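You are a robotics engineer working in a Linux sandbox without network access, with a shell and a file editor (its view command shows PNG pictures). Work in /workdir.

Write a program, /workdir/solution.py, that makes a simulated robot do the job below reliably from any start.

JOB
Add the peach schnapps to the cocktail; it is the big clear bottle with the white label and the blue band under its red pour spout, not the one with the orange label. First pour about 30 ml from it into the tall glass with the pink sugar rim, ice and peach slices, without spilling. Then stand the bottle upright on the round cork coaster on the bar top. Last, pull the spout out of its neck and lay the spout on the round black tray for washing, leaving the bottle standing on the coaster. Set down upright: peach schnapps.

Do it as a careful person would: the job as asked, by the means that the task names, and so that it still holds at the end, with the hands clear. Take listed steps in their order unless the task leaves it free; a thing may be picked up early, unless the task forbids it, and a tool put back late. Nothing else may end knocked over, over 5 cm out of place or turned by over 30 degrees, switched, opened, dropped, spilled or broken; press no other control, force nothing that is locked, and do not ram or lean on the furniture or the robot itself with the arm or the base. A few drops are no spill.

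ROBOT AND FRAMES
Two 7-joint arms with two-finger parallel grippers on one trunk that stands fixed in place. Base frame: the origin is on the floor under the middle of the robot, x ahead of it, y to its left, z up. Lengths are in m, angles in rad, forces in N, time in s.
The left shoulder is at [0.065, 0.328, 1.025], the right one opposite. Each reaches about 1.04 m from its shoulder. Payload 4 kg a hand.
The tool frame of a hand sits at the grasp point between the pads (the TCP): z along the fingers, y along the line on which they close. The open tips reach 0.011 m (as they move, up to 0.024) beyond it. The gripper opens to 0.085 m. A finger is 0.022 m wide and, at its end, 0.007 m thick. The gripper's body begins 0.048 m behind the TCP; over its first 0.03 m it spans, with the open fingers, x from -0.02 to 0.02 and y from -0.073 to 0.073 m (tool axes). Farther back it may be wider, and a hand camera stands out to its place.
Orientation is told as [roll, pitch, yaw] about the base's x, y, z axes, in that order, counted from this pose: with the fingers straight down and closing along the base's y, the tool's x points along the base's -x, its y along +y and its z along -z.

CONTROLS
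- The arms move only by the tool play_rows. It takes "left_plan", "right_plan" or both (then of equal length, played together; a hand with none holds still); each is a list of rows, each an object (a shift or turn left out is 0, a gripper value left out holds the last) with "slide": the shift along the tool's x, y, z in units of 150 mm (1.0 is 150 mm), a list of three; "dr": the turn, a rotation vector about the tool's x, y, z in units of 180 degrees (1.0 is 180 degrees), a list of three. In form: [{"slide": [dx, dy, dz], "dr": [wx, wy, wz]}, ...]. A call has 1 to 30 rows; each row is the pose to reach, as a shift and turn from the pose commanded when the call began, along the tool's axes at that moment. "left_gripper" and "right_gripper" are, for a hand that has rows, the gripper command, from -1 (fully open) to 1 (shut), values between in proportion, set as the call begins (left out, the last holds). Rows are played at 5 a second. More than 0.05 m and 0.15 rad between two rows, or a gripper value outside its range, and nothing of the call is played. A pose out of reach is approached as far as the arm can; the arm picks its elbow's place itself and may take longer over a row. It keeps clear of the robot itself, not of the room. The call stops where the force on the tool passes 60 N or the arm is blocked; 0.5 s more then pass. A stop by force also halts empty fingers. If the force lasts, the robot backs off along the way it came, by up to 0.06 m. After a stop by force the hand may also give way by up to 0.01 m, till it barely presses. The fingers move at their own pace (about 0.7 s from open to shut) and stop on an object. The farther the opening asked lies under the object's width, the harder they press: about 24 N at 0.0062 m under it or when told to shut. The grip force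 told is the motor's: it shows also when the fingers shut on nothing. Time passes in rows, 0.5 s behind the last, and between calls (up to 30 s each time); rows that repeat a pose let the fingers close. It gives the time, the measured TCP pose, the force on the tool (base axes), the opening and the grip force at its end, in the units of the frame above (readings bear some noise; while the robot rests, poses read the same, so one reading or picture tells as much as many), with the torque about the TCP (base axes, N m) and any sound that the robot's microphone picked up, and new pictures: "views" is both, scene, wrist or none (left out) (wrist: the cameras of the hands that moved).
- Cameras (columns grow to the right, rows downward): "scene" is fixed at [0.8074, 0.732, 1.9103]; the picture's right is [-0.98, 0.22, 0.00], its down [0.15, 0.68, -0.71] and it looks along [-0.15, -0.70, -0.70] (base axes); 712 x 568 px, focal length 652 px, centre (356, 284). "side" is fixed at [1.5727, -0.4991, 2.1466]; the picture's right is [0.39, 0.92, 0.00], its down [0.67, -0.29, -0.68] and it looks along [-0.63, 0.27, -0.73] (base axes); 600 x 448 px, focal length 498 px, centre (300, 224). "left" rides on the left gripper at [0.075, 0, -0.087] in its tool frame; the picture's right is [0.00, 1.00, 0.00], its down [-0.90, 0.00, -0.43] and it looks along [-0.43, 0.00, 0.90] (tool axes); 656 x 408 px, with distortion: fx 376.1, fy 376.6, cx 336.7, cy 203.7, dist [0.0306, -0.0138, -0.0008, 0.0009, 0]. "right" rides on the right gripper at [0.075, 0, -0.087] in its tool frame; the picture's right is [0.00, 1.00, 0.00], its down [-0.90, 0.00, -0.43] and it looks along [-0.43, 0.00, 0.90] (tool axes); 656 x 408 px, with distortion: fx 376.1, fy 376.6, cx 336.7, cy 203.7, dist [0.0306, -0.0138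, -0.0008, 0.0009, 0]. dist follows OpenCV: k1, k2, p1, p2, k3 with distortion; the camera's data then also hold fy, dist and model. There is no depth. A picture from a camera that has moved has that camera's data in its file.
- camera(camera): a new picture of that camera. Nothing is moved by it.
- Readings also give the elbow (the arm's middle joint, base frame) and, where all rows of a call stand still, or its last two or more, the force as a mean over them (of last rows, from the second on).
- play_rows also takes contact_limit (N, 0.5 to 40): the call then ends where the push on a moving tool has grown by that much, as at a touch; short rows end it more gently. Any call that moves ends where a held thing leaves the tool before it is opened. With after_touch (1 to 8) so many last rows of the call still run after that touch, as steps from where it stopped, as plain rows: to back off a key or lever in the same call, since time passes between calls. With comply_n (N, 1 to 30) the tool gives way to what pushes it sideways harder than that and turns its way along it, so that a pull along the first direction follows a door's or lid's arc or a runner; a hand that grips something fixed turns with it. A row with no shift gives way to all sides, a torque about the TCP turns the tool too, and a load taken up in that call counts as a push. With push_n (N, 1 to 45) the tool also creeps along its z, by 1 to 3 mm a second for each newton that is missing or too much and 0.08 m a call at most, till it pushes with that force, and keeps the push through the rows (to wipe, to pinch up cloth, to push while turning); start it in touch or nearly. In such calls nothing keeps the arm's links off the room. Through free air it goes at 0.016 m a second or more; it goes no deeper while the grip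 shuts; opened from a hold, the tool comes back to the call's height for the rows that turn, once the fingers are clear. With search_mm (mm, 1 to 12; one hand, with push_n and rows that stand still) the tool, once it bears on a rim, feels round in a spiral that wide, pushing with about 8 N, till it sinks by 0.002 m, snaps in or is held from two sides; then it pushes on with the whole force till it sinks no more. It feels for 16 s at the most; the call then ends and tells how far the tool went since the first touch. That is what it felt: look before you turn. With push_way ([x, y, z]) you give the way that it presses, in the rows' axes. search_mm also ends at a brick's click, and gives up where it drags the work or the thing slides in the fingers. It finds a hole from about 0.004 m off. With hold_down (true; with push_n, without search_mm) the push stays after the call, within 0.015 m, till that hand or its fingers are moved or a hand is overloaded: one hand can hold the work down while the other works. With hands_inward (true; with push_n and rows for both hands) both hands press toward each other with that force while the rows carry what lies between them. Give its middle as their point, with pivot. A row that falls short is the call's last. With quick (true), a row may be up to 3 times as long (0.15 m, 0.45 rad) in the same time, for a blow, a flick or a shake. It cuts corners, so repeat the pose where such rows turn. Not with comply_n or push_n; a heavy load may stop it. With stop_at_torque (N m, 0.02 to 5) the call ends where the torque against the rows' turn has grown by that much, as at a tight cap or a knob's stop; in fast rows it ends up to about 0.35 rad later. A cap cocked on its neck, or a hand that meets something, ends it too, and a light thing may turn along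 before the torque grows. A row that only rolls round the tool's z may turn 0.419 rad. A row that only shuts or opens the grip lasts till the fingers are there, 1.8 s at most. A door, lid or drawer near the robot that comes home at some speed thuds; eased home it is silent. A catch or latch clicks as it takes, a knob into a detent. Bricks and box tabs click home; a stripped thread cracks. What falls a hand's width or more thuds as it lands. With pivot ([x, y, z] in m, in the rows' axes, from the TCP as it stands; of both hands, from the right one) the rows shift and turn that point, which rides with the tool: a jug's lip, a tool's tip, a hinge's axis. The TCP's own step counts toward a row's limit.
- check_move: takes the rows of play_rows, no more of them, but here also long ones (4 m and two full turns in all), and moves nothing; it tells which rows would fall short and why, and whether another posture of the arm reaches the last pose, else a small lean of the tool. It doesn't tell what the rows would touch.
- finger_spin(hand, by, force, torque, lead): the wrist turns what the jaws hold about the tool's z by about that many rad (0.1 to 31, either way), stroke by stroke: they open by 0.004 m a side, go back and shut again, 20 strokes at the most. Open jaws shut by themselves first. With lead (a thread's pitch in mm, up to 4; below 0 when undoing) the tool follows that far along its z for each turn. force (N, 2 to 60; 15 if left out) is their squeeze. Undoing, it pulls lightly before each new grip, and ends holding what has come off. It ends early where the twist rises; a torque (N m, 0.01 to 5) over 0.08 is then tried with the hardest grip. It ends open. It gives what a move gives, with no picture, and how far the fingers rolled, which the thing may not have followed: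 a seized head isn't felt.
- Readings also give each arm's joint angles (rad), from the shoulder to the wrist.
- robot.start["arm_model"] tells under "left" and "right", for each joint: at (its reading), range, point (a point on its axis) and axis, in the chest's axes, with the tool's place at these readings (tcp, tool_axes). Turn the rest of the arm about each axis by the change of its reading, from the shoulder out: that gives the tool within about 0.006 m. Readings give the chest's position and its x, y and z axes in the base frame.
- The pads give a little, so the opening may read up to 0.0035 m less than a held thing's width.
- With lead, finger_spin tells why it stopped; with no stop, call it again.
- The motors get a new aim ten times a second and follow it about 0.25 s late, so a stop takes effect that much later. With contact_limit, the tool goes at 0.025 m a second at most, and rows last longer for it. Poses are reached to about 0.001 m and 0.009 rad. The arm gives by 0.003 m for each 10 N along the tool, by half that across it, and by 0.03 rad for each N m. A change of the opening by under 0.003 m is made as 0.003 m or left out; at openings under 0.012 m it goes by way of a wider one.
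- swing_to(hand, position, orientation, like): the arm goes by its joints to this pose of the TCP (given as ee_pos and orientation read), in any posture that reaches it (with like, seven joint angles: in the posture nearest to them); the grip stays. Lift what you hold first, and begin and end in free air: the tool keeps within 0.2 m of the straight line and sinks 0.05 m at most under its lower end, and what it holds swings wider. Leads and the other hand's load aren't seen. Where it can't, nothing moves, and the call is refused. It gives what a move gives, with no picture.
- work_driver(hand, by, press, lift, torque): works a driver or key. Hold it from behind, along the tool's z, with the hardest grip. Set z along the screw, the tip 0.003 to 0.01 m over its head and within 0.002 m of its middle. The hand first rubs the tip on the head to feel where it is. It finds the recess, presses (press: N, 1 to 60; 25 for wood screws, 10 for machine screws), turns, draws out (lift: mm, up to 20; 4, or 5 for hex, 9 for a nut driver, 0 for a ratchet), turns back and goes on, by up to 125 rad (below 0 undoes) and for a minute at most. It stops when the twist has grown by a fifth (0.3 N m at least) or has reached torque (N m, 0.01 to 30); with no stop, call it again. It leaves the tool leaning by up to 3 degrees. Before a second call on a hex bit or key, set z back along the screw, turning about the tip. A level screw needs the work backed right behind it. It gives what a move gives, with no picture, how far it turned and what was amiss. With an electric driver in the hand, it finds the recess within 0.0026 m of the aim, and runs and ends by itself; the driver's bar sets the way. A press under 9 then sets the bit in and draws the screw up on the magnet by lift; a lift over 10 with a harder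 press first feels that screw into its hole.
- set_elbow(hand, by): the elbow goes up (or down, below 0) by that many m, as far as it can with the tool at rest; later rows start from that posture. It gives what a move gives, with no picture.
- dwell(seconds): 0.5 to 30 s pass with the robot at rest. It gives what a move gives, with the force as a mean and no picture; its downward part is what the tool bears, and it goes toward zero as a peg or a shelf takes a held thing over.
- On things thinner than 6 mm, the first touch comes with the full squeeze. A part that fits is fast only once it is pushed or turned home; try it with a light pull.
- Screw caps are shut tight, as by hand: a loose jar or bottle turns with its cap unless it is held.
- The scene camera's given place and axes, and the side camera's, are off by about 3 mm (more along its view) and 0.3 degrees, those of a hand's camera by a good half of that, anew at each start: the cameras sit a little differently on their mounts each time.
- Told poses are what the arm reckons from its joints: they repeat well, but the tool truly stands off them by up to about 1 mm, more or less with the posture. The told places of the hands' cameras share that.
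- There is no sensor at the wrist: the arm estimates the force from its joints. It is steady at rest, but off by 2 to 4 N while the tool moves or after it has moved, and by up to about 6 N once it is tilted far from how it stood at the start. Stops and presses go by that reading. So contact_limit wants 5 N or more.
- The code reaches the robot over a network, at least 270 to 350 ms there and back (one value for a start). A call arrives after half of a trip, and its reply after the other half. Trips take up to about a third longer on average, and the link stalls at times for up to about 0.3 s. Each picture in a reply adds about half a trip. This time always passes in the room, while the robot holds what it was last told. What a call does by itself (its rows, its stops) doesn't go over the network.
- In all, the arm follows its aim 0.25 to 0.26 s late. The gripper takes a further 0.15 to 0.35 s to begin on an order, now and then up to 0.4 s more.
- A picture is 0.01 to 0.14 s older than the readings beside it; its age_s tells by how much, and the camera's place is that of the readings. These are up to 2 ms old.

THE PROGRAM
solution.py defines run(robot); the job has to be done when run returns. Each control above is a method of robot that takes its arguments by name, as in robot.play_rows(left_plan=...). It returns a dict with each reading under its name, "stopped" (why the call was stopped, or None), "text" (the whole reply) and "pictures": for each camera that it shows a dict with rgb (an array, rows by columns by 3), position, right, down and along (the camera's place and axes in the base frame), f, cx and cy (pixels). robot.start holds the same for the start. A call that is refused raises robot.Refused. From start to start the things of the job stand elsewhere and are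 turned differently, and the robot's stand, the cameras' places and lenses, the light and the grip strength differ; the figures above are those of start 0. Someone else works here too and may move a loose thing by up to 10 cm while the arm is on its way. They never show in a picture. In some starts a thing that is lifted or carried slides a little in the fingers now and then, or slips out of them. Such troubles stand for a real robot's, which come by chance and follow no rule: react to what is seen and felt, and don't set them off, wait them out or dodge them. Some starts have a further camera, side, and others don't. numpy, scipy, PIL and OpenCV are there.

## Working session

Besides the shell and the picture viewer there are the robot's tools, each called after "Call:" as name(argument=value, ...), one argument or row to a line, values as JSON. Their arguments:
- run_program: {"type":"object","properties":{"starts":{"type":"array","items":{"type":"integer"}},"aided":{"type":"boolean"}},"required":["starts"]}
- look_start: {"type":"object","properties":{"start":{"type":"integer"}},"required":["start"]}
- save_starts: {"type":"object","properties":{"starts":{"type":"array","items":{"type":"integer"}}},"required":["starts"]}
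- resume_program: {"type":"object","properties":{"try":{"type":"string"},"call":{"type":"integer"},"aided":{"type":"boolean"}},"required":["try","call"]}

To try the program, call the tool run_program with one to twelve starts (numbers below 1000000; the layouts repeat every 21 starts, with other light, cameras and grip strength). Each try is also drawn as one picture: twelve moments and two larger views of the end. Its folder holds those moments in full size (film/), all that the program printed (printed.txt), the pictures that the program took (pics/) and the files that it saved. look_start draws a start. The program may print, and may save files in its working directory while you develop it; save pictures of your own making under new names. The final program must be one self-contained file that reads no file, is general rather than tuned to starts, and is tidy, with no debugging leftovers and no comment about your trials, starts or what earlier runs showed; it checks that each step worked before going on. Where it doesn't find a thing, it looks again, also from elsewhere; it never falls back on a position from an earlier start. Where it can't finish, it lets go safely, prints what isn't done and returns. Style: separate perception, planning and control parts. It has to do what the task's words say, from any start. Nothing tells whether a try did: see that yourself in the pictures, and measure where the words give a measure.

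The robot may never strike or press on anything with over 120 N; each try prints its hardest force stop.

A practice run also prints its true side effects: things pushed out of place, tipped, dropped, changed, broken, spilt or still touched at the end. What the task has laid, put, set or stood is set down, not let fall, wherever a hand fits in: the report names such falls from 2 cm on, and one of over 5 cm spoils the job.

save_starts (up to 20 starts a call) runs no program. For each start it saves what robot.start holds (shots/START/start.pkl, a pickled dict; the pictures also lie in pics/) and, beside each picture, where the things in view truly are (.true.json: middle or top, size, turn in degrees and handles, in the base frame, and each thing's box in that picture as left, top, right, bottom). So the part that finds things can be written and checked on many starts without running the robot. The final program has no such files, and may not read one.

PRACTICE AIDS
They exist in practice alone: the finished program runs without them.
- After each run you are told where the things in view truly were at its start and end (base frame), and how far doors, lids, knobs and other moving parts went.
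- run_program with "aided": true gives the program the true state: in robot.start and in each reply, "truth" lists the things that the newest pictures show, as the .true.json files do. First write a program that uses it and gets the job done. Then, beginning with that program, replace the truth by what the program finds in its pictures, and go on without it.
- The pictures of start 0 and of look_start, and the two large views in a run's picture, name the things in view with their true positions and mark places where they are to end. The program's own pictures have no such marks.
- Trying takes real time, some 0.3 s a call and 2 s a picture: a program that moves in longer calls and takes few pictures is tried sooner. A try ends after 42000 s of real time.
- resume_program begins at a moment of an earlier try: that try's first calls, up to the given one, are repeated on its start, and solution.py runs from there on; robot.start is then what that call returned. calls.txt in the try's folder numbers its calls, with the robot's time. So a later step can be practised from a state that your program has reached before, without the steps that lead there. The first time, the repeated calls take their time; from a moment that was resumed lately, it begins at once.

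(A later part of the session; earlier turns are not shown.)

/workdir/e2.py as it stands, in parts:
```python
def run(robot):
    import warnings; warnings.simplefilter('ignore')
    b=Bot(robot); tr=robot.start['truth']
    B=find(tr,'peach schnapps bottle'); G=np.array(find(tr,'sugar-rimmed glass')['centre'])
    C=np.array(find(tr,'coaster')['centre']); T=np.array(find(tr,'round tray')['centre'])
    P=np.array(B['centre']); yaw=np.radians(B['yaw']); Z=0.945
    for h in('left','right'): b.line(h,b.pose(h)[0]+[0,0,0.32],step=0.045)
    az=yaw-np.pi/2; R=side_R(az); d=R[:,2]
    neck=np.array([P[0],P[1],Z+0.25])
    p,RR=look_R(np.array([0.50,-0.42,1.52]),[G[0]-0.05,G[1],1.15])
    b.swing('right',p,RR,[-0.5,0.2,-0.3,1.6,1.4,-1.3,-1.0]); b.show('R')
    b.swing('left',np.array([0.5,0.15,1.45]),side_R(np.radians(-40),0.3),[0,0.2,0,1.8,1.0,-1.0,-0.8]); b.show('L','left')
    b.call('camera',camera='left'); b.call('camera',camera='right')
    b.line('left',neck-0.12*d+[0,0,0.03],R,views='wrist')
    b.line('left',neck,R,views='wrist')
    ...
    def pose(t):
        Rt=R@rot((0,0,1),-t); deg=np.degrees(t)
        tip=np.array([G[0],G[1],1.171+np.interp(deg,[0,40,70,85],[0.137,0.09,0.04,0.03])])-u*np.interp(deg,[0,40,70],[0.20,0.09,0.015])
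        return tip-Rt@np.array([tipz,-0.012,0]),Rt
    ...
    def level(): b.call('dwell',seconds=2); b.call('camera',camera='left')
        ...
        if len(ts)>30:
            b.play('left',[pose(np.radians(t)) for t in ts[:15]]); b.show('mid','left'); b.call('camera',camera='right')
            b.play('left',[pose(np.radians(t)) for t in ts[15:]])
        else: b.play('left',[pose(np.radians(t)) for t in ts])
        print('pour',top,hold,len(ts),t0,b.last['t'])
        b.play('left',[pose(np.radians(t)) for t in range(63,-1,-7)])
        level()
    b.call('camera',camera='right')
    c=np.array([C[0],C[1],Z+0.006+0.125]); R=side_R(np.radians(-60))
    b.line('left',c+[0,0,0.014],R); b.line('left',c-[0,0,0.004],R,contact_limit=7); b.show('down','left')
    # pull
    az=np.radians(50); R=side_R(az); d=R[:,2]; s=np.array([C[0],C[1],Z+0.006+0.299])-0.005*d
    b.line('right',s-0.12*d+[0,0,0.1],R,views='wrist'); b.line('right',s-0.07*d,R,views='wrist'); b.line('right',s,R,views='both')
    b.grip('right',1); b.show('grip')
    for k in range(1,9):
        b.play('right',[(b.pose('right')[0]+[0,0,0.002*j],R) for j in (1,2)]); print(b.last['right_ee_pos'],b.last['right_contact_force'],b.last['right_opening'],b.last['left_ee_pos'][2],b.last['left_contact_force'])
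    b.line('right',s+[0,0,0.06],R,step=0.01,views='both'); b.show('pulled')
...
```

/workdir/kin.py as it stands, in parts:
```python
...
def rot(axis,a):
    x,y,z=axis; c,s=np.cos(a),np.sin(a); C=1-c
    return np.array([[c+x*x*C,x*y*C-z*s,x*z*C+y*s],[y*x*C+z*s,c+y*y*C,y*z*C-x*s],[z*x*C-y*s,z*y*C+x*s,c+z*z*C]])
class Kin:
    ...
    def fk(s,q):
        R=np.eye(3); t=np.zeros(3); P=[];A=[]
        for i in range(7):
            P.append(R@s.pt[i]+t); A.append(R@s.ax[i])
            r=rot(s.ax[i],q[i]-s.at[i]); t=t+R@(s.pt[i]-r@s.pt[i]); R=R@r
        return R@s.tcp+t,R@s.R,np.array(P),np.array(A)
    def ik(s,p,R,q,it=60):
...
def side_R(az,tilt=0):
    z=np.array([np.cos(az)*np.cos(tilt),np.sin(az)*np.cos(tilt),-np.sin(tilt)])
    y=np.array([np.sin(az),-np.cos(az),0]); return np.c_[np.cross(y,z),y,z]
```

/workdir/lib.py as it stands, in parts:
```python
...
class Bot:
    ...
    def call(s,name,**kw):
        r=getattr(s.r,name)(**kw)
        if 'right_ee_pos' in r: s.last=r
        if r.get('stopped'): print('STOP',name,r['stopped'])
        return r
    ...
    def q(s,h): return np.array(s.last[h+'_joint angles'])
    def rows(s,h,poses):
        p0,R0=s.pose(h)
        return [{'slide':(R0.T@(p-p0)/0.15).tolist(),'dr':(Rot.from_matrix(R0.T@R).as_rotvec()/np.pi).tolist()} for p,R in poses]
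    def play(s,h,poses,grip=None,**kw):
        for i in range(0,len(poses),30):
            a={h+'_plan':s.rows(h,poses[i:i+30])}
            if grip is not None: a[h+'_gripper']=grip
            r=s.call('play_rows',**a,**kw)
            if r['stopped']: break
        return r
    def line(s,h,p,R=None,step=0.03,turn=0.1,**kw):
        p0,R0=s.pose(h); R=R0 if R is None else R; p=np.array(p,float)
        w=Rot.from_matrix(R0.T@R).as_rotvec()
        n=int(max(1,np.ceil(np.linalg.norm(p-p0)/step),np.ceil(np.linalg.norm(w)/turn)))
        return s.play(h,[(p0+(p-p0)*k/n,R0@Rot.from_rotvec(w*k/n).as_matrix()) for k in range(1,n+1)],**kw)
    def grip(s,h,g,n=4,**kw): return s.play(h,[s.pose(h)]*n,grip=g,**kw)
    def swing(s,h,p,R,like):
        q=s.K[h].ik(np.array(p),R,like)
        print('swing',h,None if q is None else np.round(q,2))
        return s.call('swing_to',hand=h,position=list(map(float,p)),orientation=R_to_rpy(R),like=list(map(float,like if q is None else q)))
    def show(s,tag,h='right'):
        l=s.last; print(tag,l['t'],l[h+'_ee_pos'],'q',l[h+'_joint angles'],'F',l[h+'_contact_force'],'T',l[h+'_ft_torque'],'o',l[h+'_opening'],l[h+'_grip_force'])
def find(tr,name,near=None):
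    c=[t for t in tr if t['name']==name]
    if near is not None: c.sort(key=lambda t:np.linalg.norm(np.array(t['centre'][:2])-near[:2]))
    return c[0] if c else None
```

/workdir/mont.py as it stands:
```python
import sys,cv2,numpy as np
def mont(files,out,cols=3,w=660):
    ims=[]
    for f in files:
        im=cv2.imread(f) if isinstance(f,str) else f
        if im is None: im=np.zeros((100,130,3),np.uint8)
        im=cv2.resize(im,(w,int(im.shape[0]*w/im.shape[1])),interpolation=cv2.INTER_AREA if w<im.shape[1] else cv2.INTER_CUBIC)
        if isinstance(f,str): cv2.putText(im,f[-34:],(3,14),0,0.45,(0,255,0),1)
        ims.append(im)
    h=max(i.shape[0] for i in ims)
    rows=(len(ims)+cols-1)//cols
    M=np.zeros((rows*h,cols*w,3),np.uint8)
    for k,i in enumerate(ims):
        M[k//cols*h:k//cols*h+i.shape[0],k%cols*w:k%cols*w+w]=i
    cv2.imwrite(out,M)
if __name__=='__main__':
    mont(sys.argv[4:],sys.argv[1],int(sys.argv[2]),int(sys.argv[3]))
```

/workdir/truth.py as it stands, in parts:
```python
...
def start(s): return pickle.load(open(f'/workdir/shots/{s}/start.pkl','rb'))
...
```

Call:
run_program(
  starts=[8],
  aided=true,
)

```text
start 8: the program crashed; ended at 95 s after 31 calls; force stops 0; side effects: schnapps tipped; schnapps is still touched; picture: runs/004_start8/film.png
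truly, at the start (base frame, m): peach schnapps bottle middle [0.62, -0.21, 1.091], turned 52.0 degrees; sugar-rimmed glass middle [0.694, -0.012, 1.058], turned 90.0 degrees; coaster middle [0.508, 0.104, 0.948], turned 159.0 degrees; round tray middle [1.101, -0.006, 0.957], turned -94.0 degrees; pour spout middle [0.62, -0.21, 1.252], turned 52.0 degrees; peach vodka bottle middle [0.71, -0.368, 1.088], turned 114.0 degrees; pour spout middle [0.71, -0.368, 1.246], turned 114.0 degrees; ice cube middle [0.741, 0.451, 0.993], turned 103.0 degrees; ice cube middle [0.754, 0.417, 0.994], turned -135.0 degrees; ice cube middle [0.785, 0.36, 1.012], turned 84.0 degrees; ice bucket middle [0.785, 0.41, 1.005], turned 90.0 degrees; paper straw middle [0.728, 0.588, 1.053], turned -132.0 degrees; ice cube middle [0.79, 0.424, 1.006], turned 156.0 degrees; paper straw middle [0.722, 0.599, 1.053], turned -165.0 degrees; ice cube middle [0.674, -0.007, 1.14], turned 84.0 degrees
truly, at the end (base frame, m): peach schnapps bottle middle [0.505, -0.12, 1.151], turned 37.0 degrees; sugar-rimmed glass middle [0.694, -0.012, 1.058], turned 90.0 degrees; coaster middle [0.508, 0.104, 0.948], turned 159.0 degrees; round tray middle [1.101, -0.006, 0.957], turned -94.0 degrees; pour spout middle [0.637, -0.046, 1.207], turned 37.0 degrees; pour spout middle [0.71, -0.368, 1.246], turned 114.0 degrees; ice cube middle [0.674, -0.007, 1.139], turned 84.0 degrees; ice cube middle [0.701, -0.026, 1.138], turned 88.0 degrees; ice cube middle [0.687, 0.001, 1.166], turned 97.0 degrees; ice cube middle [0.704, 0.003, 1.138], turned 85.0 degrees; twist-off cap middle [0.865, -0.355, 1.171], turned 120.0 degrees; peach vodka bottle middle [0.71, -0.368, 1.088], turned 114.0 degrees; peach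 bellini bottle middle [0.865, -0.355, 1.058], turned 120.0 degrees
truly, parts that move: scored flap turns from 0 (shut) to 80 (open) degrees: 0 at the start, 0 to 0 on the way, 0 at the end; ring pull turns from 0 (shut) to 85 (open) degrees: -0 at the start, -0 to -0 on the way, -0 at the end
swing right [-0.78  0.45 -0.14  0.8   1.79 -1.96 -1.82]
R 20.6 [0.5218, -0.3592, 1.4249] q [-0.789, 0.454, -0.169, 0.789, 1.81, -1.958, -1.831] F [1.1, -2.3, -1.5] T [0.57, -0.2, 0.09] o 0.0852 0.1
swing left [-0.08 -0.2  -0.02  1.43  2.23 -0.98 -2.25]
L 31.2 [0.5005, 0.1499, 1.4502] q [-0.14, -0.197, -0.065, 1.428, 2.213, -0.988, -2.241] F [1.0, 1.0, 0.9] T [-0.04, 0.19, 0.0] o 0.0852 0.2
at 43.2 [0.6201, -0.2105, 1.0708] q [0.447, 0.874, -0.618, 1.751, -0.211, -1.058, 0.574] F [2.7, -1.7, -1.0] T [-0.18, 0.09, 0.03] o 0.0852 0.1
lifted 47.7 [0.6189, -0.2104, 1.089] q [0.445, 0.834, -0.621, 1.747, -0.241, -1.018, 0.583] F [0.2, -2.8, -10.5] T [0.03, -0.04, 0.43] o 0.0764 35.3
stand 49.7 [0.5111, -0.1181, 1.0913] q [-0.005, 0.728, -0.784, 2.161, 0.436, -0.997, 0.278] F [0.5, 0.8, -9.7] T [0.02, 0.14, 0.13] o 0.0764 35.9
pour 118 10 22 58.1 64.7
mid 78.9 [0.5203, -0.1126, 1.3137] q [-0.459, 0.703, -1.649, 1.81, -0.431, -0.312, -0.944] F [-0.2, -1.0, -9.1] T [0.08, 0.01, 0.49] o 0.0764 34.8
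pour 118 20 32 75.0 84.4
Traceback (most recent call last):
  File "solution.py", line 116, in run
    else: b.play('left',[pose(np.radians(t)) for t in ts])
          ~~~~~~^^^^^^^^^^^^^^^^^^^^^^^^^^^^^^^^^^^^^^^^^^
  File "solution.py", line 59, in play
    r=s.call('play_rows',**a,**kw)
  File "solution.py", line 46, in call
    r=getattr(s.r,name)(**kw)
Refused: row 1 steps farther than a row can; nothing moved
```

```bash
cd /workdir; ls runs/004_start8/pics/*.png | xargs -n1 basename | tr '\n' ' '; tail -18 runs/004_start8/calls.txt | tr '\n' ';'
cat > cam.py <<'E'
import cv2
class Cam:
    def __init__(s,d):
        s.rgb=d.get('rgb'); s.p=np.array(d['position'],float); s.A=np.array([d['right'],d['down'],d['along']],float)
        s.K=np.array([[d['f'],0,d['cx']],[0,d.get('fy',d['f']),d['cy']],[0,0,1.]]); s.dist=np.array(d.get('dist',np.zeros(5)),float)
    def project(s,P):
        c=(np.asarray(P,float)-s.p)@s.A.T; z=np.maximum(c[...,2],1e-3); x=c[...,0]/z; y=c[...,1]/z
        k1,k2,p1,p2,k3=s.dist; r2=np.minimum(x*x+y*y,2.0); g=1+r2*(k1+r2*(k2+r2*k3))
        return np.stack([s.K[0,0]*(x*g+2*p1*x*y+p2*(r2+2*x*x))+s.K[0,2],s.K[1,1]*(y*g+p1*(r2+2*y*y)+2*p2*x*y)+s.K[1,2]],-1)
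    def ray(s,uv):
        n=cv2.undistortPoints(np.asarray(uv,float).reshape(-1,1,2),s.K,s.dist)[:,0]
        d=np.c_[n,np.ones(len(n))]@s.A; d/=np.linalg.norm(d,axis=1)[:,None]
        return d.reshape(np.shape(uv)[:-1]+(3,))
    def sample(s,img,P):
        uv=s.project(P).astype(np.float32); return cv2.remap(img,uv[...,0],uv[...,1],cv2.INTER_LINEAR)
def load(f):
    import json
    d=json.load(open(f+'.json')); d['rgb']=cv2.imread(f+'.png')[...,::-1].copy(); return Cam(d)
E
cat > lv.py <<'E'
import sys,numpy as np
exec(open('cam.py').read())
from mont import mont
def toolcam(f):
    c=load(f); c.p=np.array([0.075,0,-0.087]); c.A=np.array([[0,1,0],[-0.9025,0,-0.4307],[-0.4307,0,0.9025]]); return c
def unwrap(c,r=0.035,far=True):
    th=np.radians(np.arange(-90,90.1,1)); z=np.arange(0.065,-0.065,-0.00025)
    P=np.stack([z[:,None]+0*th,r*np.sin(th)+0*z[:,None],(1 if far else -1)*r*np.cos(th)+0*z[:,None]],-1)
    return c.sample(c.rgb,P)
if __name__=='__main__':
    ims=[unwrap(toolcam(f[:-4]))[...,::-1].copy() for f in sys.argv[1:]]
    for im in ims:
        for k in range(0,520,40): im[k+20,:6]=(0,255,0)
    mont(ims,'tmp/a.png',len(ims),362)
E
```

```text
000_left.png 000_right.png 000_scene.png 000_side.png 008_left.png 009_right.png 010_left.png 012_left.png 015_left.png 021_left.png 024_right.png 030_left.png 034_right.png 040_left.png 042_right.png 13 51.9 s play_rows;14 54.7 s dwell;15 55.0 s camera;16 58.1 s play_rows;17 58.5 s camera;18 64.7 s play_rows;19 68.8 s play_rows;20 71.7 s dwell;21 72.0 s camera;22 75.0 s play_rows;23 78.9 s play_rows;24 79.2 s camera;25 84.4 s play_rows;26 87.8 s play_rows;27 90.6 s dwell;28 91.0 s camera;29 94.0 s play_rows;30 94.3 s camera;
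```

```bash
cd /workdir; python3 lv.py runs/004_start8/pics/{015,021,030,040}_left.png runs/003_start0/pics/023_right.png; python3 mont.py tmp/b.png 2 656 runs/004_start8/pics/{034_right,021_left}.png
```

```text
(no output)
```

View /workdir/tmp/a.png

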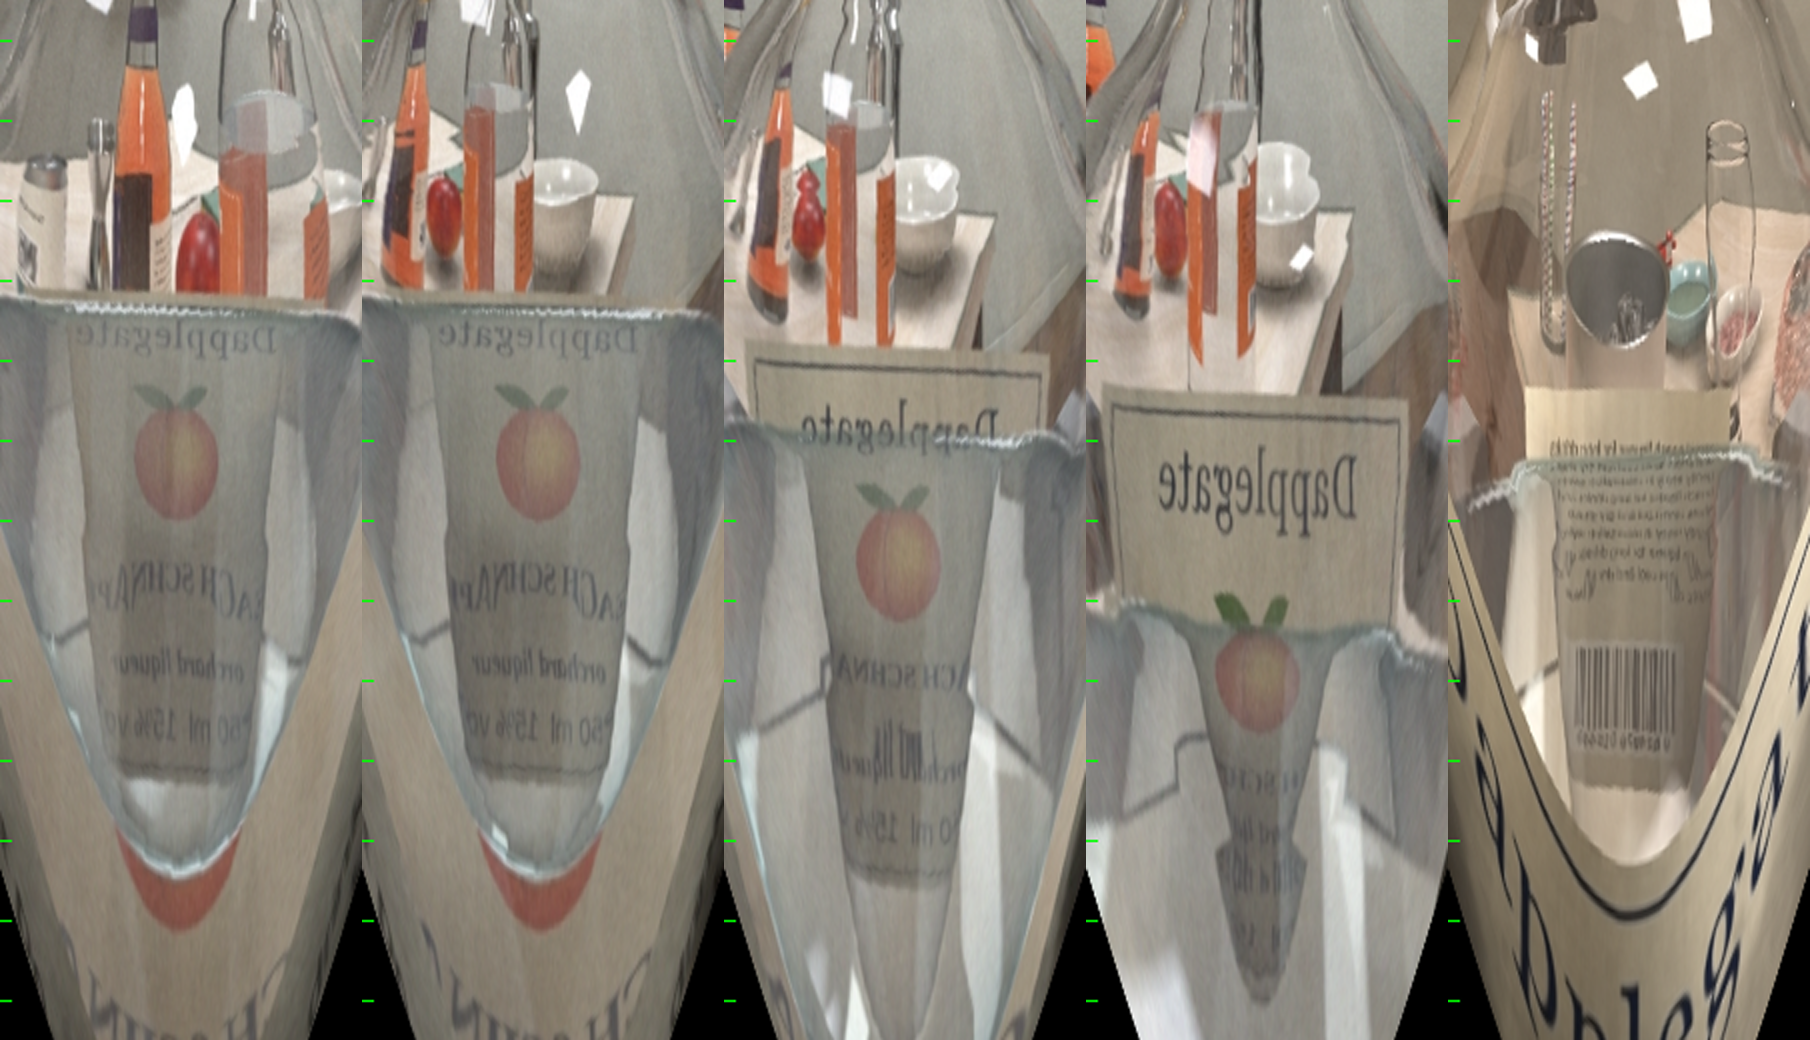

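View /workdir/tmp/b.png

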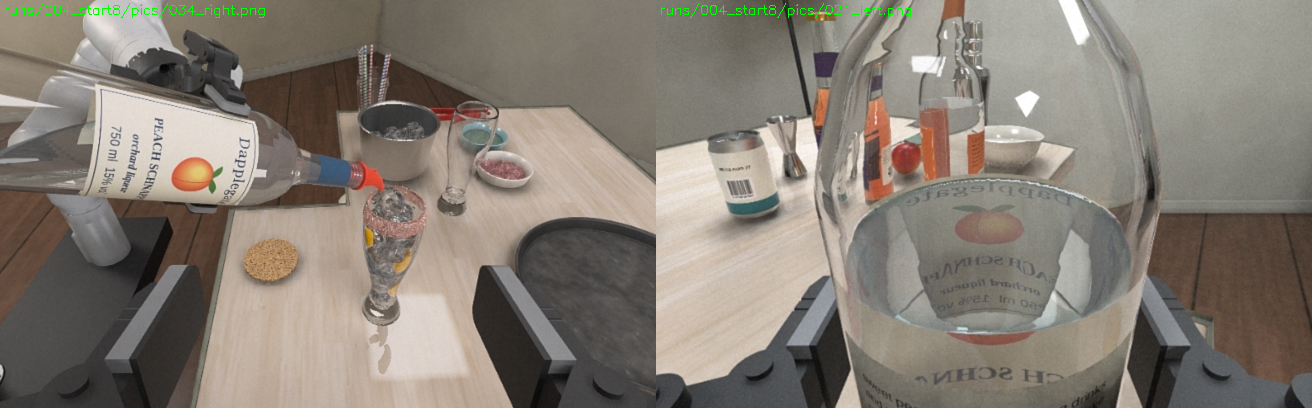

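```bash
cd /workdir
python3 - <<'E'
s=open('lib.py').read()
s=s.replace("""        for i in range(0,len(poses),30):
            a={h+'_plan':s.rows(h,poses[i:i+30])}""","""        poses=list(poses)
        while poses:
            p0,R0=s.pose(h); p,R=poses[0]; w=Rot.from_matrix(R0.T@R).as_rotvec()
            if np.linalg.norm(p-p0)>0.045 or np.linalg.norm(w)>0.14: poses.insert(0,((p+p0)/2,R0@Rot.from_rotvec(w/2).as_matrix())); continue
            a={h+'_plan':s.rows(h,poses[:30])}; poses=poses[30:]""")
open('lib.py','w').write(s)
s=open('e2.py').read()
i=s.index("    for h in('left','right'): b.line"); j=s.index("    c=np.array([C[0],C[1],Z+0.006+0.125])")
s=s[:s.index("    B=find")]+"    C=np.array([0.508,0.104]); T=np.array([1.101,-0.006]); Z=0.945\n"+s[j:]
s=s.replace("tr=robot.start['truth']","").replace("Z+0.006+0.125])","Z+0.006+0.139])")
open('e3.py','w').write(s)
E
cat kin.py lib.py e3.py > solution.py
```

```text
(no output)
```

Call:
resume_program(
  try="004_start8",
  call=27,
)

```text
start 8: the program ran to its end; ended at 143 s after 24 calls; force stops 0; side effects: schnapps tipped; spilled 170 ml or g; something was spilt; picture: runs/005_start8/film.png
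truly, at the start (base frame, m): peach schnapps bottle middle [0.62, -0.21, 1.091], turned 52.0 degrees; sugar-rimmed glass middle [0.694, -0.012, 1.058], turned 90.0 degrees; coaster middle [0.508, 0.104, 0.948], turned 159.0 degrees; round tray middle [1.101, -0.006, 0.957], turned -94.0 degrees; pour spout middle [0.62, -0.21, 1.252], turned 52.0 degrees; peach vodka bottle middle [0.71, -0.368, 1.088], turned 114.0 degrees; pour spout middle [0.71, -0.368, 1.246], turned 114.0 degrees; ice cube middle [0.741, 0.451, 0.993], turned 103.0 degrees; ice cube middle [0.754, 0.417, 0.994], turned -135.0 degrees; ice cube middle [0.785, 0.36, 1.012], turned 84.0 degrees; ice bucket middle [0.785, 0.41, 1.005], turned 90.0 degrees; paper straw middle [0.728, 0.588, 1.053], turned -132.0 degrees; ice cube middle [0.79, 0.424, 1.006], turned 156.0 degrees; paper straw middle [0.722, 0.599, 1.053], turned -165.0 degrees; ice cube middle [0.674, -0.007, 1.14], turned 84.0 degrees
truly, at the end (base frame, m): peach schnapps bottle middle [0.853, -0.103, 0.984], turned -71.0 degrees; sugar-rimmed glass middle [0.694, -0.012, 1.058], turned 90.0 degrees; coaster middle [0.508, 0.104, 0.948], turned 159.0 degrees; round tray middle [1.102, -0.006, 0.957], turned -94.0 degrees; scored flap middle [0.95, -0.262, 1.04], turned to 0.0 degrees (shut 0.0, open 80.0); pour spout middle [1.062, -0.056, 0.96], turned 94.0 degrees; ring pull middle [0.958, -0.283, 1.042], turned to -0.0 degrees (shut 0.0, open 85.0); ice cube middle [0.701, -0.026, 1.138], turned 88.0 degrees; lemon-lime soda can middle [0.955, -0.275, 0.994], turned 110.0 degrees; ice cube middle [0.687, 0.001, 1.166], turned 97.0 degrees; twist-off cap middle [0.865, -0.355, 1.171], turned 120.0 degrees; peach bellini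 bottle middle [0.865, -0.355, 1.058], turned 120.0 degrees; plain tall glass middle [0.88, 0.235, 1.058], turned 90.0 degrees; spirit measure middle [1.035, -0.385, 0.989], turned 90.0 degrees; peach vodka bottle middle [0.71, -0.368, 1.088], turned 114.0 degrees; pour spout middle [0.71, -0.368, 1.246], turned 114.0 degrees
truly, parts that move: scored flap turns from 0 (shut) to 80 (open) degrees: 0 at the start, 0 to 0 on the way, 0 at the end; ring pull turns from 0 (shut) to 85 (open) degrees: -0 at the start, -0 to -0 on the way, -0 at the end
STOP play_rows stopped in row 1 (left hand): the force on the tool changed by as much as was asked; the commanded pose now lies on the row's line, as far along as the tool got
down 95.8 [0.5082, 0.1044, 1.0899] q [-0.696, 0.672, -0.761, 2.323, 1.19, -1.056, -0.082] F [0.4, -0.6, -6.1] T [-0.33, 0.15, 0.31] o 0.0764 35.3
grip 107.3 [0.5053, 0.0997, 1.2503] q [-0.195, 0.307, -1.059, 2.053, 0.04, -0.632, 0.237] F [3.1, -2.0, -0.2] T [0.29, -0.44, -0.06] o 0.03 36.1
[0.5059, 0.0994, 1.2519] [3.1, -1.6, -7.9] 0.03 1.091 [-1.6, 1.8, -2.6]
[0.5052, 0.0994, 1.2539] [3.3, -2.9, -15.5] 0.03 1.0934 [-1.3, 1.9, 3.1]
[0.5046, 0.0989, 1.255] [3.9, -2.2, -17.0] 0.0289 1.0945 [-1.9, 1.2, 6.0]
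[0.5045, 0.0994, 1.255] [4.0, -2.7, -16.4] 0.0289 1.0945 [-2.5, 2.1, 6.4]
[0.5039, 0.0997, 1.255] [4.6, -2.9, -15.9] 0.03 1.0944 [-1.8, 1.7, 7.0]
[0.5039, 0.1, 1.2554] [4.8, -3.8, -16.7] 0.03 1.0947 [-2.1, 2.1, 5.5]
[0.5035, 0.1002, 1.2555] [5.2, -4.4, -16.4] 0.03 1.0946 [-2.0, 4.0, 6.5]
[0.503, 0.1003, 1.2558] [4.9, -4.2, -17.0] 0.03 1.0948 [-1.9, 4.1, 7.2]
STOP play_rows stopped in row 5 (right hand): the arm was blocked; the commanded pose is now the measured one
pulled 118.9 [0.4995, 0.1012, 1.2579] q [-0.29, 0.241, -1.129, 1.981, 0.082, -0.419, 0.147] F [1.9, -1.3, -6.0] T [0.1, -0.22, -0.02] o 0.03 35.2
over 132.4 [0.9557, -0.0771, 1.1424] q [0.262, 1.15, 0.037, 0.028, -0.082, 0.991, 0.059] F [4.3, -0.2, 1.3] T [0.08, 0.04, 0.09] o 0.0276 35.4
over 134.9 [0.9798, -0.0675, 1.0085] q [0.264, 1.236, 0.014, 0.232, -0.079, 0.752, 0.08] F [-3.4, -1.7, 6.1] T [-0.22, 1.13, -0.04] o 0.026 35.7
STOP play_rows stopped in row 1 (right hand): the force on the tool changed by as much as was asked; the commanded pose now lies on the row's line, as far along as the tool got
touch 136.8 [0.9796, -0.0679, 1.0089] q [0.264, 1.237, 0.012, 0.223, -0.079, 0.763, 0.08] F [-0.7, -0.4, 0.4] T [-0.06, 0.83, -0.06] o 0.026 36.2
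```

View /workdir/runs/005_start8/film.png

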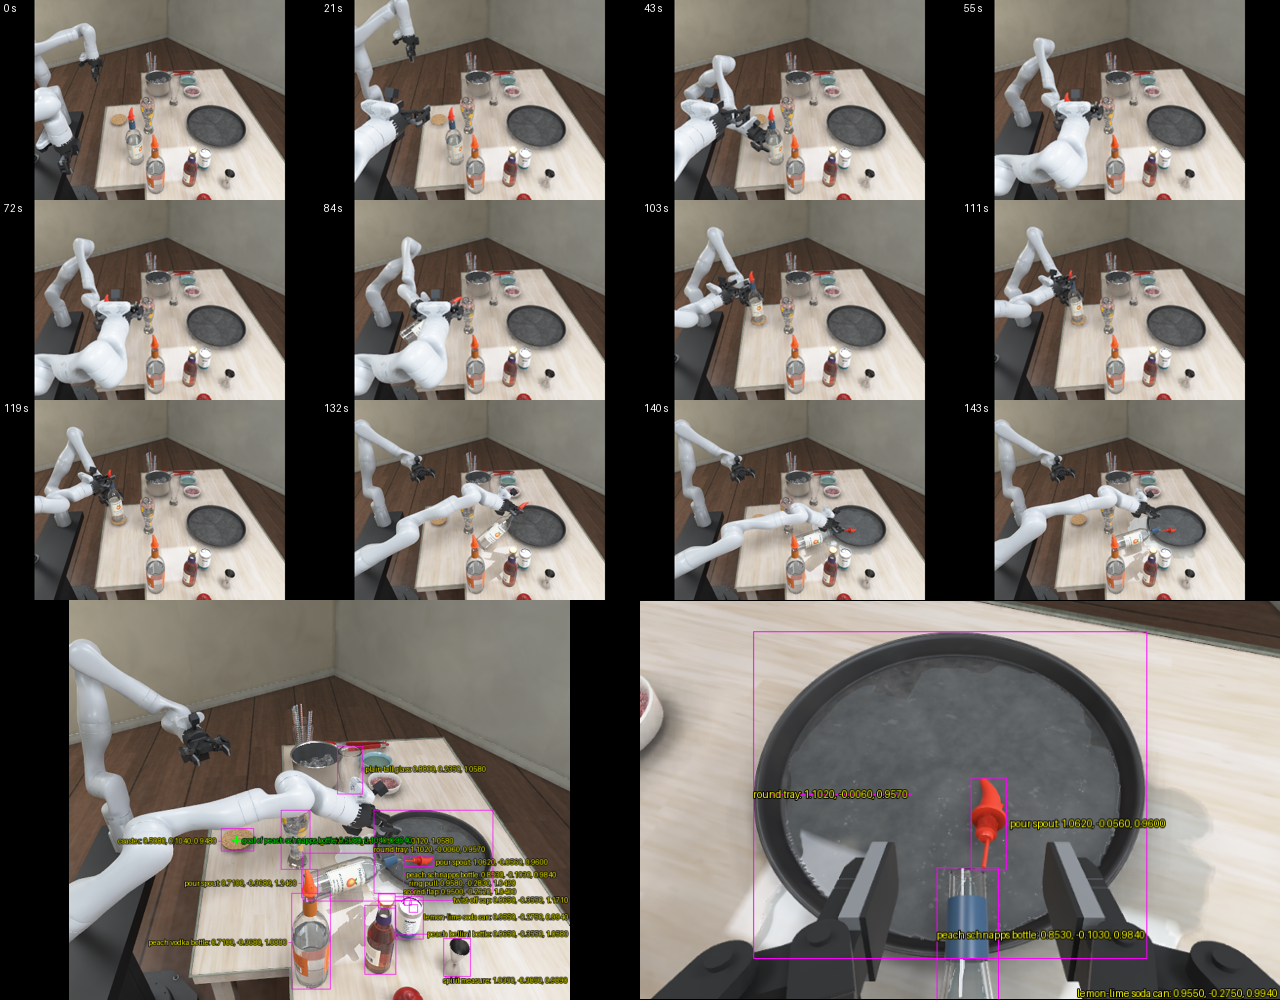

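```bash
cd /workdir; tail -26 runs/005_start8/calls.txt | tr '\n' ';'; ls runs/005_start8/pics/*.png | xargs -n1 basename | tr '\n' ' '
```

```text
26 87.8 s play_rows;27 90.6 s dwell;28 93.9 s play_rows;29 95.8 s play_rows;30 99.9 s play_rows;31 102.7 s play_rows;32 104.3 s play_rows;33 107.3 s play_rows;34 108.5 s play_rows;35 109.8 s play_rows;36 111.0 s play_rows;37 112.2 s play_rows;38 113.4 s play_rows;39 114.7 s play_rows;40 115.9 s play_rows;41 117.2 s play_rows;42 118.9 s play_rows;43 122.1 s play_rows;44 123.7 s play_rows;45 125.2 s play_rows;46 128.7 s play_rows;47 132.4 s play_rows;48 134.9 s play_rows;49 136.8 s play_rows;50 140.0 s play_rows;51 142.1 s play_rows;044_right.png 045_right.png 047_right.png 047_scene.png 059_right.png 059_scene.png 065_right.png 065_scene.png 066_right.png 066_scene.png 067_right.png 067_scene.png 068_right.png 068_scene.png 069_right.png 069_scene.png 
```

```bash
cd /workdir; cat > e4.py <<'E'
def run(robot):
    b=Bot(robot)
    p,R=b.pose('right')
    r=robot.check_move(right_plan=b.rows('right',[(p+[0,0,0.003*j],R) for j in range(1,21)])); print(r['text'][:600])
    def sh(r): print([l for l in r['text'].split('\n') if not l.startswith(('chest','left_joint','right_joint','left_elb','left_ori','left_open','left_grip'))])
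    r=b.play('right',[(p+[0,0,0.002*j],R) for j in range(1,21)],views='both'); sh(r)
    r=b.call('dwell',seconds=1); sh(r)
    b.call('camera',camera='left')
E
cat kin.py lib.py e4.py > solution.py
```

```text
(no output)
```

Call:
resume_program(
  try="005_start8",
  call=33,
)

```text
start 8: the program ran to its end; ended at 116 s after 4 calls; force stops 0; side effects: schnapps is still touched; schnapps/cap is still touched; picture: runs/006_start8/film.png
truly, at the start (base frame, m): peach schnapps bottle middle [0.62, -0.21, 1.091], turned 52.0 degrees; sugar-rimmed glass middle [0.694, -0.012, 1.058], turned 90.0 degrees; coaster middle [0.508, 0.104, 0.948], turned 159.0 degrees; round tray middle [1.101, -0.006, 0.957], turned -94.0 degrees; pour spout middle [0.62, -0.21, 1.252], turned 52.0 degrees; peach vodka bottle middle [0.71, -0.368, 1.088], turned 114.0 degrees; pour spout middle [0.71, -0.368, 1.246], turned 114.0 degrees; ice cube middle [0.741, 0.451, 0.993], turned 103.0 degrees; ice cube middle [0.754, 0.417, 0.994], turned -135.0 degrees; ice cube middle [0.785, 0.36, 1.012], turned 84.0 degrees; ice bucket middle [0.785, 0.41, 1.005], turned 90.0 degrees; paper straw middle [0.728, 0.588, 1.053], turned -132.0 degrees; ice cube middle [0.79, 0.424, 1.006], turned 156.0 degrees; paper straw middle [0.722, 0.599, 1.053], turned -165.0 degrees; ice cube middle [0.674, -0.007, 1.14], turned 84.0 degrees
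truly, at the end (base frame, m): peach schnapps bottle middle [0.505, 0.104, 1.103], turned 37.0 degrees; sugar-rimmed glass middle [0.694, -0.012, 1.058], turned 90.0 degrees; coaster middle [0.508, 0.104, 0.948], turned 159.0 degrees; round tray middle [1.101, -0.006, 0.957], turned -94.0 degrees; pour spout middle [0.501, 0.105, 1.264], turned 37.0 degrees; ice cube middle [0.687, 0.001, 1.166], turned 97.0 degrees; ice cube middle [0.704, 0.003, 1.138], turned 85.0 degrees; ice cube middle [0.701, -0.026, 1.138], turned 88.0 degrees; ice cube middle [0.785, 0.36, 1.012], turned 84.0 degrees; plain tall glass middle [0.88, 0.235, 1.058], turned 90.0 degrees; ice cube middle [0.822, 0.356, 1.015], turned 123.0 degrees; ice cube middle [0.754, 0.417, 0.994], turned -135.0 degrees; ice bucket middle [0.785, 0.41, 1.005], turned 90.0 degrees; ice cube middle [0.741, 0.451, 0.993], turned 103.0 degrees; ice cube middle [0.79, 0.424, 1.006], turned 156.0 degrees
every row is in reach
STOP play_rows stopped in row 20 (right hand): the arm was blocked; the commanded pose is now the measured one
['t: 112.8', 'left_ee_pos: [0.5057, 0.1033, 1.1012]', 'left_contact_force: [-0.3, -1.6, -1.2]', 'left_ft_torque: [0.08, 0.2, 0.27]', 'right_ee_pos: [0.5017, 0.1003, 1.2573]', 'right_orientation: [0.101, 1.477, -2.164]', 'right_contact_force: [1.7, -1.8, -7.7]', 'right_ft_torque: [0.24, -0.28, -0.06]', 'right_opening: 0.03', 'right_grip_force: 36.2', 'right_elbow: [0.146, -0.3629, 1.4361]', "right joints allow a turn about the tool's z of: [5.934, -3.316]", 'stops so far: 1', 'stopped in row 20 (right hand): the arm was blocked; the commanded pose is now the measured one']
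['t: 115.0', 'left_ee_pos: [0.5055, 0.1033, 1.1004]', 'left_contact_force: [-0.2, -2.9, -6.0]', 'left_mean force: [-0.11, -2.71, -4.97]', 'left_ft_torque: [0.3, 0.25, 0.34]', 'right_ee_pos: [0.5021, 0.1, 1.2564]', 'right_orientation: [0.075, 1.473, -2.19]', 'right_contact_force: [1.0, -1.2, -1.1]', 'right_mean force: [1.14, -1.11, -2.34]', 'right_ft_torque: [0.28, -0.18, 0.0]', 'right_opening: 0.03', 'right_grip_force: 36.1', 'right_elbow: [0.146, -0.364, 1.4351]', 'stops so far: 1']
```

```bash
cd /workdir
cat > e4.py <<'E'
def run(robot):
    b=Bot(robot); C=np.array([0.508,0.104]); Z=0.945
    az=np.radians(38); R=side_R(az,np.radians(58)); d=R[:,2]; s=np.array([C[0],C[1],Z+0.006+0.296])-0.008*d
    b.line('right',[0.48,-0.05,1.40],side_R(az,0.5))
    b.line('right',s-0.06*d,R,views='wrist'); b.line('right',s,R,views='both')
    b.grip('right',1,views='wrist'); b.show('grip')
    for k in range(1,15):
        p,R=b.pose('right')
        r=b.play('right',[(p+[0,0,0.001*j],R) for j in (1,2,2)]); print(b.last['right_ee_pos'],b.last['right_contact_force'],b.last['right_opening'],b.q('right')[5],b.last['left_ee_pos'][2],b.last['left_contact_force'],r.get('sound'))
    b.call('camera',camera='right'); b.call('camera',camera='scene')
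    b.line('right',b.pose('right')[0]+[0,0,0.05]-0.00*d,step=0.01,views='both'); b.show('up')
    b.call('camera',camera='side')
E
cat kin.py lib.py e4.py > solution.py
```

```text
(no output)
```

Call:
resume_program(
  try="005_start8",
  call=29,
)

```text
start 8: the program ran to its end; ended at 135 s after 22 calls; force stops 0; side effects: schnapps is still touched; schnapps/cap is still touched; picture: runs/007_start8/film.png
truly, at the start (base frame, m): peach schnapps bottle middle [0.62, -0.21, 1.091], turned 52.0 degrees; sugar-rimmed glass middle [0.694, -0.012, 1.058], turned 90.0 degrees; coaster middle [0.508, 0.104, 0.948], turned 159.0 degrees; round tray middle [1.101, -0.006, 0.957], turned -94.0 degrees; pour spout middle [0.62, -0.21, 1.252], turned 52.0 degrees; peach vodka bottle middle [0.71, -0.368, 1.088], turned 114.0 degrees; pour spout middle [0.71, -0.368, 1.246], turned 114.0 degrees; ice cube middle [0.741, 0.451, 0.993], turned 103.0 degrees; ice cube middle [0.754, 0.417, 0.994], turned -135.0 degrees; ice cube middle [0.785, 0.36, 1.012], turned 84.0 degrees; ice bucket middle [0.785, 0.41, 1.005], turned 90.0 degrees; paper straw middle [0.728, 0.588, 1.053], turned -132.0 degrees; ice cube middle [0.79, 0.424, 1.006], turned 156.0 degrees; paper straw middle [0.722, 0.599, 1.053], turned -165.0 degrees; ice cube middle [0.674, -0.007, 1.14], turned 84.0 degrees
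truly, at the end (base frame, m): peach schnapps bottle middle [0.507, 0.105, 1.097], turned 33.0 degrees; sugar-rimmed glass middle [0.694, -0.012, 1.058], turned 90.0 degrees; coaster middle [0.508, 0.104, 0.948], turned 160.0 degrees; round tray middle [1.101, -0.006, 0.957], turned -94.0 degrees; pour spout middle [0.505, 0.104, 1.336], turned 34.0 degrees; ice cube middle [0.674, -0.007, 1.139], turned 84.0 degrees; ice cube middle [0.687, 0.001, 1.166], turned 97.0 degrees; ice cube middle [0.704, 0.003, 1.138], turned 85.0 degrees; ice cube middle [0.701, -0.026, 1.138], turned 88.0 degrees; ice cube middle [0.785, 0.36, 1.012], turned 84.0 degrees; plain tall glass middle [0.88, 0.235, 1.058], turned 90.0 degrees; ice cube middle [0.754, 0.417, 0.994], turned -135.0 degrees; ice bucket middle [0.785, 0.41, 1.005], turned 90.0 degrees; ice cube middle [0.741, 0.451, 0.993], turned 103.0 degrees; ice cube middle [0.79, 0.424, 1.006], turned 156.0 degrees
grip 108.7 [0.5062, 0.1012, 1.2544] q [-1.855, -0.595, -1.785, 0.819, 2.304, -1.534, -2.857] F [0.7, -0.5, 0.3] T [0.1, -0.1, -0.05] o 0.03 35.7
[0.5066, 0.1016, 1.2547] [0.8, -1.7, -3.8] 0.03 -1.541 1.0899 [-0.4, 1.1, -6.7] None
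[0.5063, 0.1021, 1.2555] [1.0, -2.3, -7.2] 0.03 -1.534 1.0909 [-0.6, 1.7, -1.6] None
[0.5067, 0.1018, 1.2565] [0.0, -1.9, -12.3] 0.03 -1.539 1.0917 [0.3, 0.8, 3.4] None
[0.5066, 0.1023, 1.2576] [-0.2, -2.4, -15.0] 0.03 -1.545 1.0931 [-0.5, 0.7, 5.5] None
[0.5067, 0.1023, 1.2583] [-0.8, -2.3, -17.1] 0.03 -1.55 1.0938 [-0.7, 0.4, 8.0] None
[0.505, 0.1021, 1.2652] [0.8, -1.1, 1.6] 0.03 -1.564 1.0892 [-1.4, 1.0, -5.0] None
[0.5055, 0.1015, 1.268] [0.5, -1.2, 0.2] 0.03 -1.574 1.0892 [-1.3, 0.5, -6.3] None
[0.5057, 0.1018, 1.2699] [0.4, -1.1, -0.1] 0.03 -1.583 1.0892 [-1.2, 0.2, -6.4] None
[0.5059, 0.1019, 1.2722] [0.8, -1.3, -0.3] 0.03 -1.59 1.0892 [-1.1, 0.3, -6.4] None
[0.506, 0.1018, 1.2741] [0.5, -1.1, -0.4] 0.03 -1.599 1.0892 [-1.0, 0.2, -6.3] None
[0.506, 0.1019, 1.2759] [0.6, -0.7, -0.7] 0.03 -1.606 1.0892 [-0.8, 0.2, -6.4] None
[0.5062, 0.1014, 1.2785] [0.5, 0.0, 0.2] 0.03 -1.616 1.0892 [-0.8, 0.2, -6.4] None
[0.5051, 0.1016, 1.2804] [0.6, 0.0, -0.1] 0.03 -1.621 1.0892 [-0.9, 0.2, -6.3] None
[0.5057, 0.1019, 1.282] [0.2, 0.0, -0.1] 0.03 -1.628 1.0892 [-1.0, 0.1, -6.5] None
up 134.2 [0.5052, 0.1012, 1.3309] q [-2.182, -0.668, -1.435, 0.253, 1.696, -1.906, -3.061] F [0.3, -0.1, 0.4] T [0.02, -0.02, -0.15] o 0.03 36.1
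```

```bash
cd /workdir
cat > t2.py <<'E'
from kin import *; from truth import *
np.set_printoptions(precision=2,suppress=True,linewidth=200)
st=start(8); K=Kin(st['arm_model']['left'],np.array(st['chest position']))
def follow(q,p,R):
    p0,R0=K.fk(q)[:2]; w=Rot.from_matrix(R0.T@R).as_rotvec()
    n=int(max(1,np.linalg.norm(p-p0)/0.01,np.linalg.norm(w)/0.04))
    for k in range(1,n+1): q=K.ik(p0+(p-p0)*k/n,R0@Rot.from_rotvec(w*k/n).as_matrix(),q)
    return q
q=np.array([-0.14,-0.197,-0.065,1.428,2.213,-0.988,-2.241]); R=side_R(np.radians(-38)); neck=np.array([0.62,-0.21,1.195])
for p in (neck-0.12*R[:,2]+[0,0,0.03],neck,neck-[0,0,0.125]): q=follow(q,p,R)
print(q,K.fk(q)[2][3]); qr=np.array([0.447,0.874,-0.618,1.751,-0.211,-1.058,0.574]); print(qr,K.fk(qr)[2][3])
R=side_R(np.radians(-60)); q=follow(qr,np.array([0.5111,-0.1181,1.0913]),R); print(q,K.fk(q)[2][3]); qr=np.array([-0.005,0.728,-0.784,2.161,0.436,-0.997,0.278]); print(qr,K.fk(qr)[2][3])
G=np.array([0.694,-0.012]);u=-R[:,1]
def pose(t):
    Rt=R@rot((0,0,1),-t); deg=np.degrees(t)
    tip=np.array([G[0],G[1],1.171+np.interp(deg,[0,40,70,85],[0.137,0.09,0.04,0.03])])-u*np.interp(deg,[0,40,70],[0.20,0.09,0.015])
    return tip-Rt@np.array([0.218,-0.012,0]),Rt
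q=qr
for t in range(7,120,7): q=follow(q,*pose(np.radians(t))); print(t,q) if t>60 else 0
print(q,K.fk(q)[2][3]); qr=np.array([-0.459,0.703,-1.649,1.81,-0.431,-0.312,-0.944]); print(qr,K.fk(qr)[2][3])
E
python3 t2.py
cat > e5.py <<'E'
def run(robot):
    import warnings; warnings.simplefilter('ignore')
    b=Bot(robot); tr=robot.start['truth']
    B=find(tr,'peach schnapps bottle'); C=np.array(find(tr,'coaster')['centre'])
    P=np.array(B['centre']); Z=0.945
    for h in('left','right'): b.line(h,b.pose(h)[0]+[0,0,0.32],step=0.045,views='wrist')
    b.swing('right',[0.55,-0.25,1.45],side_R(np.radians(45),0.45),[-0.3,0.2,0,1.2,-0.7,1.0,0.7]); b.show('R')
    b.swing('left',np.array([0.45,0.08,1.40]),side_R(np.radians(-45)),[0.5,0.0,-0.3,2.0,0.3,-0.5,0]); b.show('L','left')
    b.call('camera',camera='left'); b.call('camera',camera='right')
    R=side_R(np.radians(-40)); d=R[:,2]; neck=np.array([P[0],P[1],Z+0.25])
    b.line('left',neck-0.12*d+[0,0,0.05],R,views='wrist'); b.line('left',neck,R,views='wrist')
    g=neck.copy(); g[2]=Z+0.12
    b.line('left',g,R,step=0.015); b.grip('left',1,views='wrist')
    b.line('left',g+[0,0,0.02],R,step=0.008)
    R=side_R(np.radians(-25)); c=np.array([C[0],C[1],Z+0.126])
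    b.line('left',[0.55,0.1,c[2]+0.014],R); b.line('left',c+[0,0,0.014],R); b.line('left',c-[0,0,0.004],R,contact_limit=7); b.show('down','left')
    def pull(tag):
        b.grip('right',1); b.show(tag); out=[]
        for k in range(12):
            p,R=b.pose('right'); r=b.play('right',[(p+[0,0,0.0015*j],R) for j in (1,2,2)]); out.append((b.last['right_contact_force'][2],b.last['right_ee_pos'][2],b.last['left_ee_pos'][2]))
            if r['stopped']: break
        print(out); b.show('end'); b.grip('right',-1)
        b.line('left',c,b.pose('left')[1],step=0.004)
    s=np.array([C[0],C[1],Z+0.006+0.275])
    R=side_R(np.radians(39),np.radians(42))
    b.line('right',s-0.08*R[:,2]+[-0.03,-0.03,0],R); b.line('right',s-0.005*R[:,2],R); pull('p42')
    b.line('right',s-0.08*R[:,2]+[-0.03,-0.03,0],R)
    R=side_R(np.radians(60),np.radians(25))
    b.line('right',s-0.08*R[:,2],R); b.line('right',s-0.005*R[:,2],R); pull('p25')
    b.line('right',s-0.08*R[:,2],R)
    R=side_R(np.radians(39),np.radians(42)); s[2]=Z+0.006+0.296
    b.line('right',s-0.08*R[:,2]+[-0.03,-0.03,0],R); b.line('right',s-0.008*R[:,2],R); pull('spout')
E
cat kin.py lib.py e5.py > solution.py
```

```text
[ 0.38  0.93 -0.75  1.75 -0.21 -1.08  0.69] [0.37 0.21 1.28]
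[ 0.45  0.87 -0.62  1.75 -0.21 -1.06  0.57] [0.35 0.2  1.3 ]
[ 0.    0.72 -0.77  2.16  0.44 -1.    0.26] [0.33 0.34 1.34]
[-0.01  0.73 -0.78  2.16  0.44 -1.    0.28] [0.34 0.34 1.34]
63 [-0.2   0.85 -1.24  2.15  0.15 -0.83 -0.41]
70 [-0.25  0.86 -1.3   2.12  0.12 -0.77 -0.48]
77 [-0.27  0.84 -1.37  2.11  0.04 -0.73 -0.56]
84 [-0.29  0.81 -1.44  2.08 -0.04 -0.68 -0.63]
91 [-0.33  0.79 -1.5   2.04 -0.12 -0.61 -0.7 ]
98 [-0.36  0.77 -1.56  1.99 -0.21 -0.54 -0.76]
105 [-0.4   0.75 -1.61  1.93 -0.29 -0.46 -0.81]
112 [-0.43  0.73 -1.64  1.87 -0.38 -0.38 -0.87]
119 [-0.46  0.7  -1.66  1.8  -0.47 -0.3  -0.92]
[-0.46  0.7  -1.66  1.8  -0.47 -0.3  -0.92] [0.29 0.46 1.35]
[-0.46  0.7  -1.65  1.81 -0.43 -0.31 -0.94] [0.29 0.46 1.35]
```

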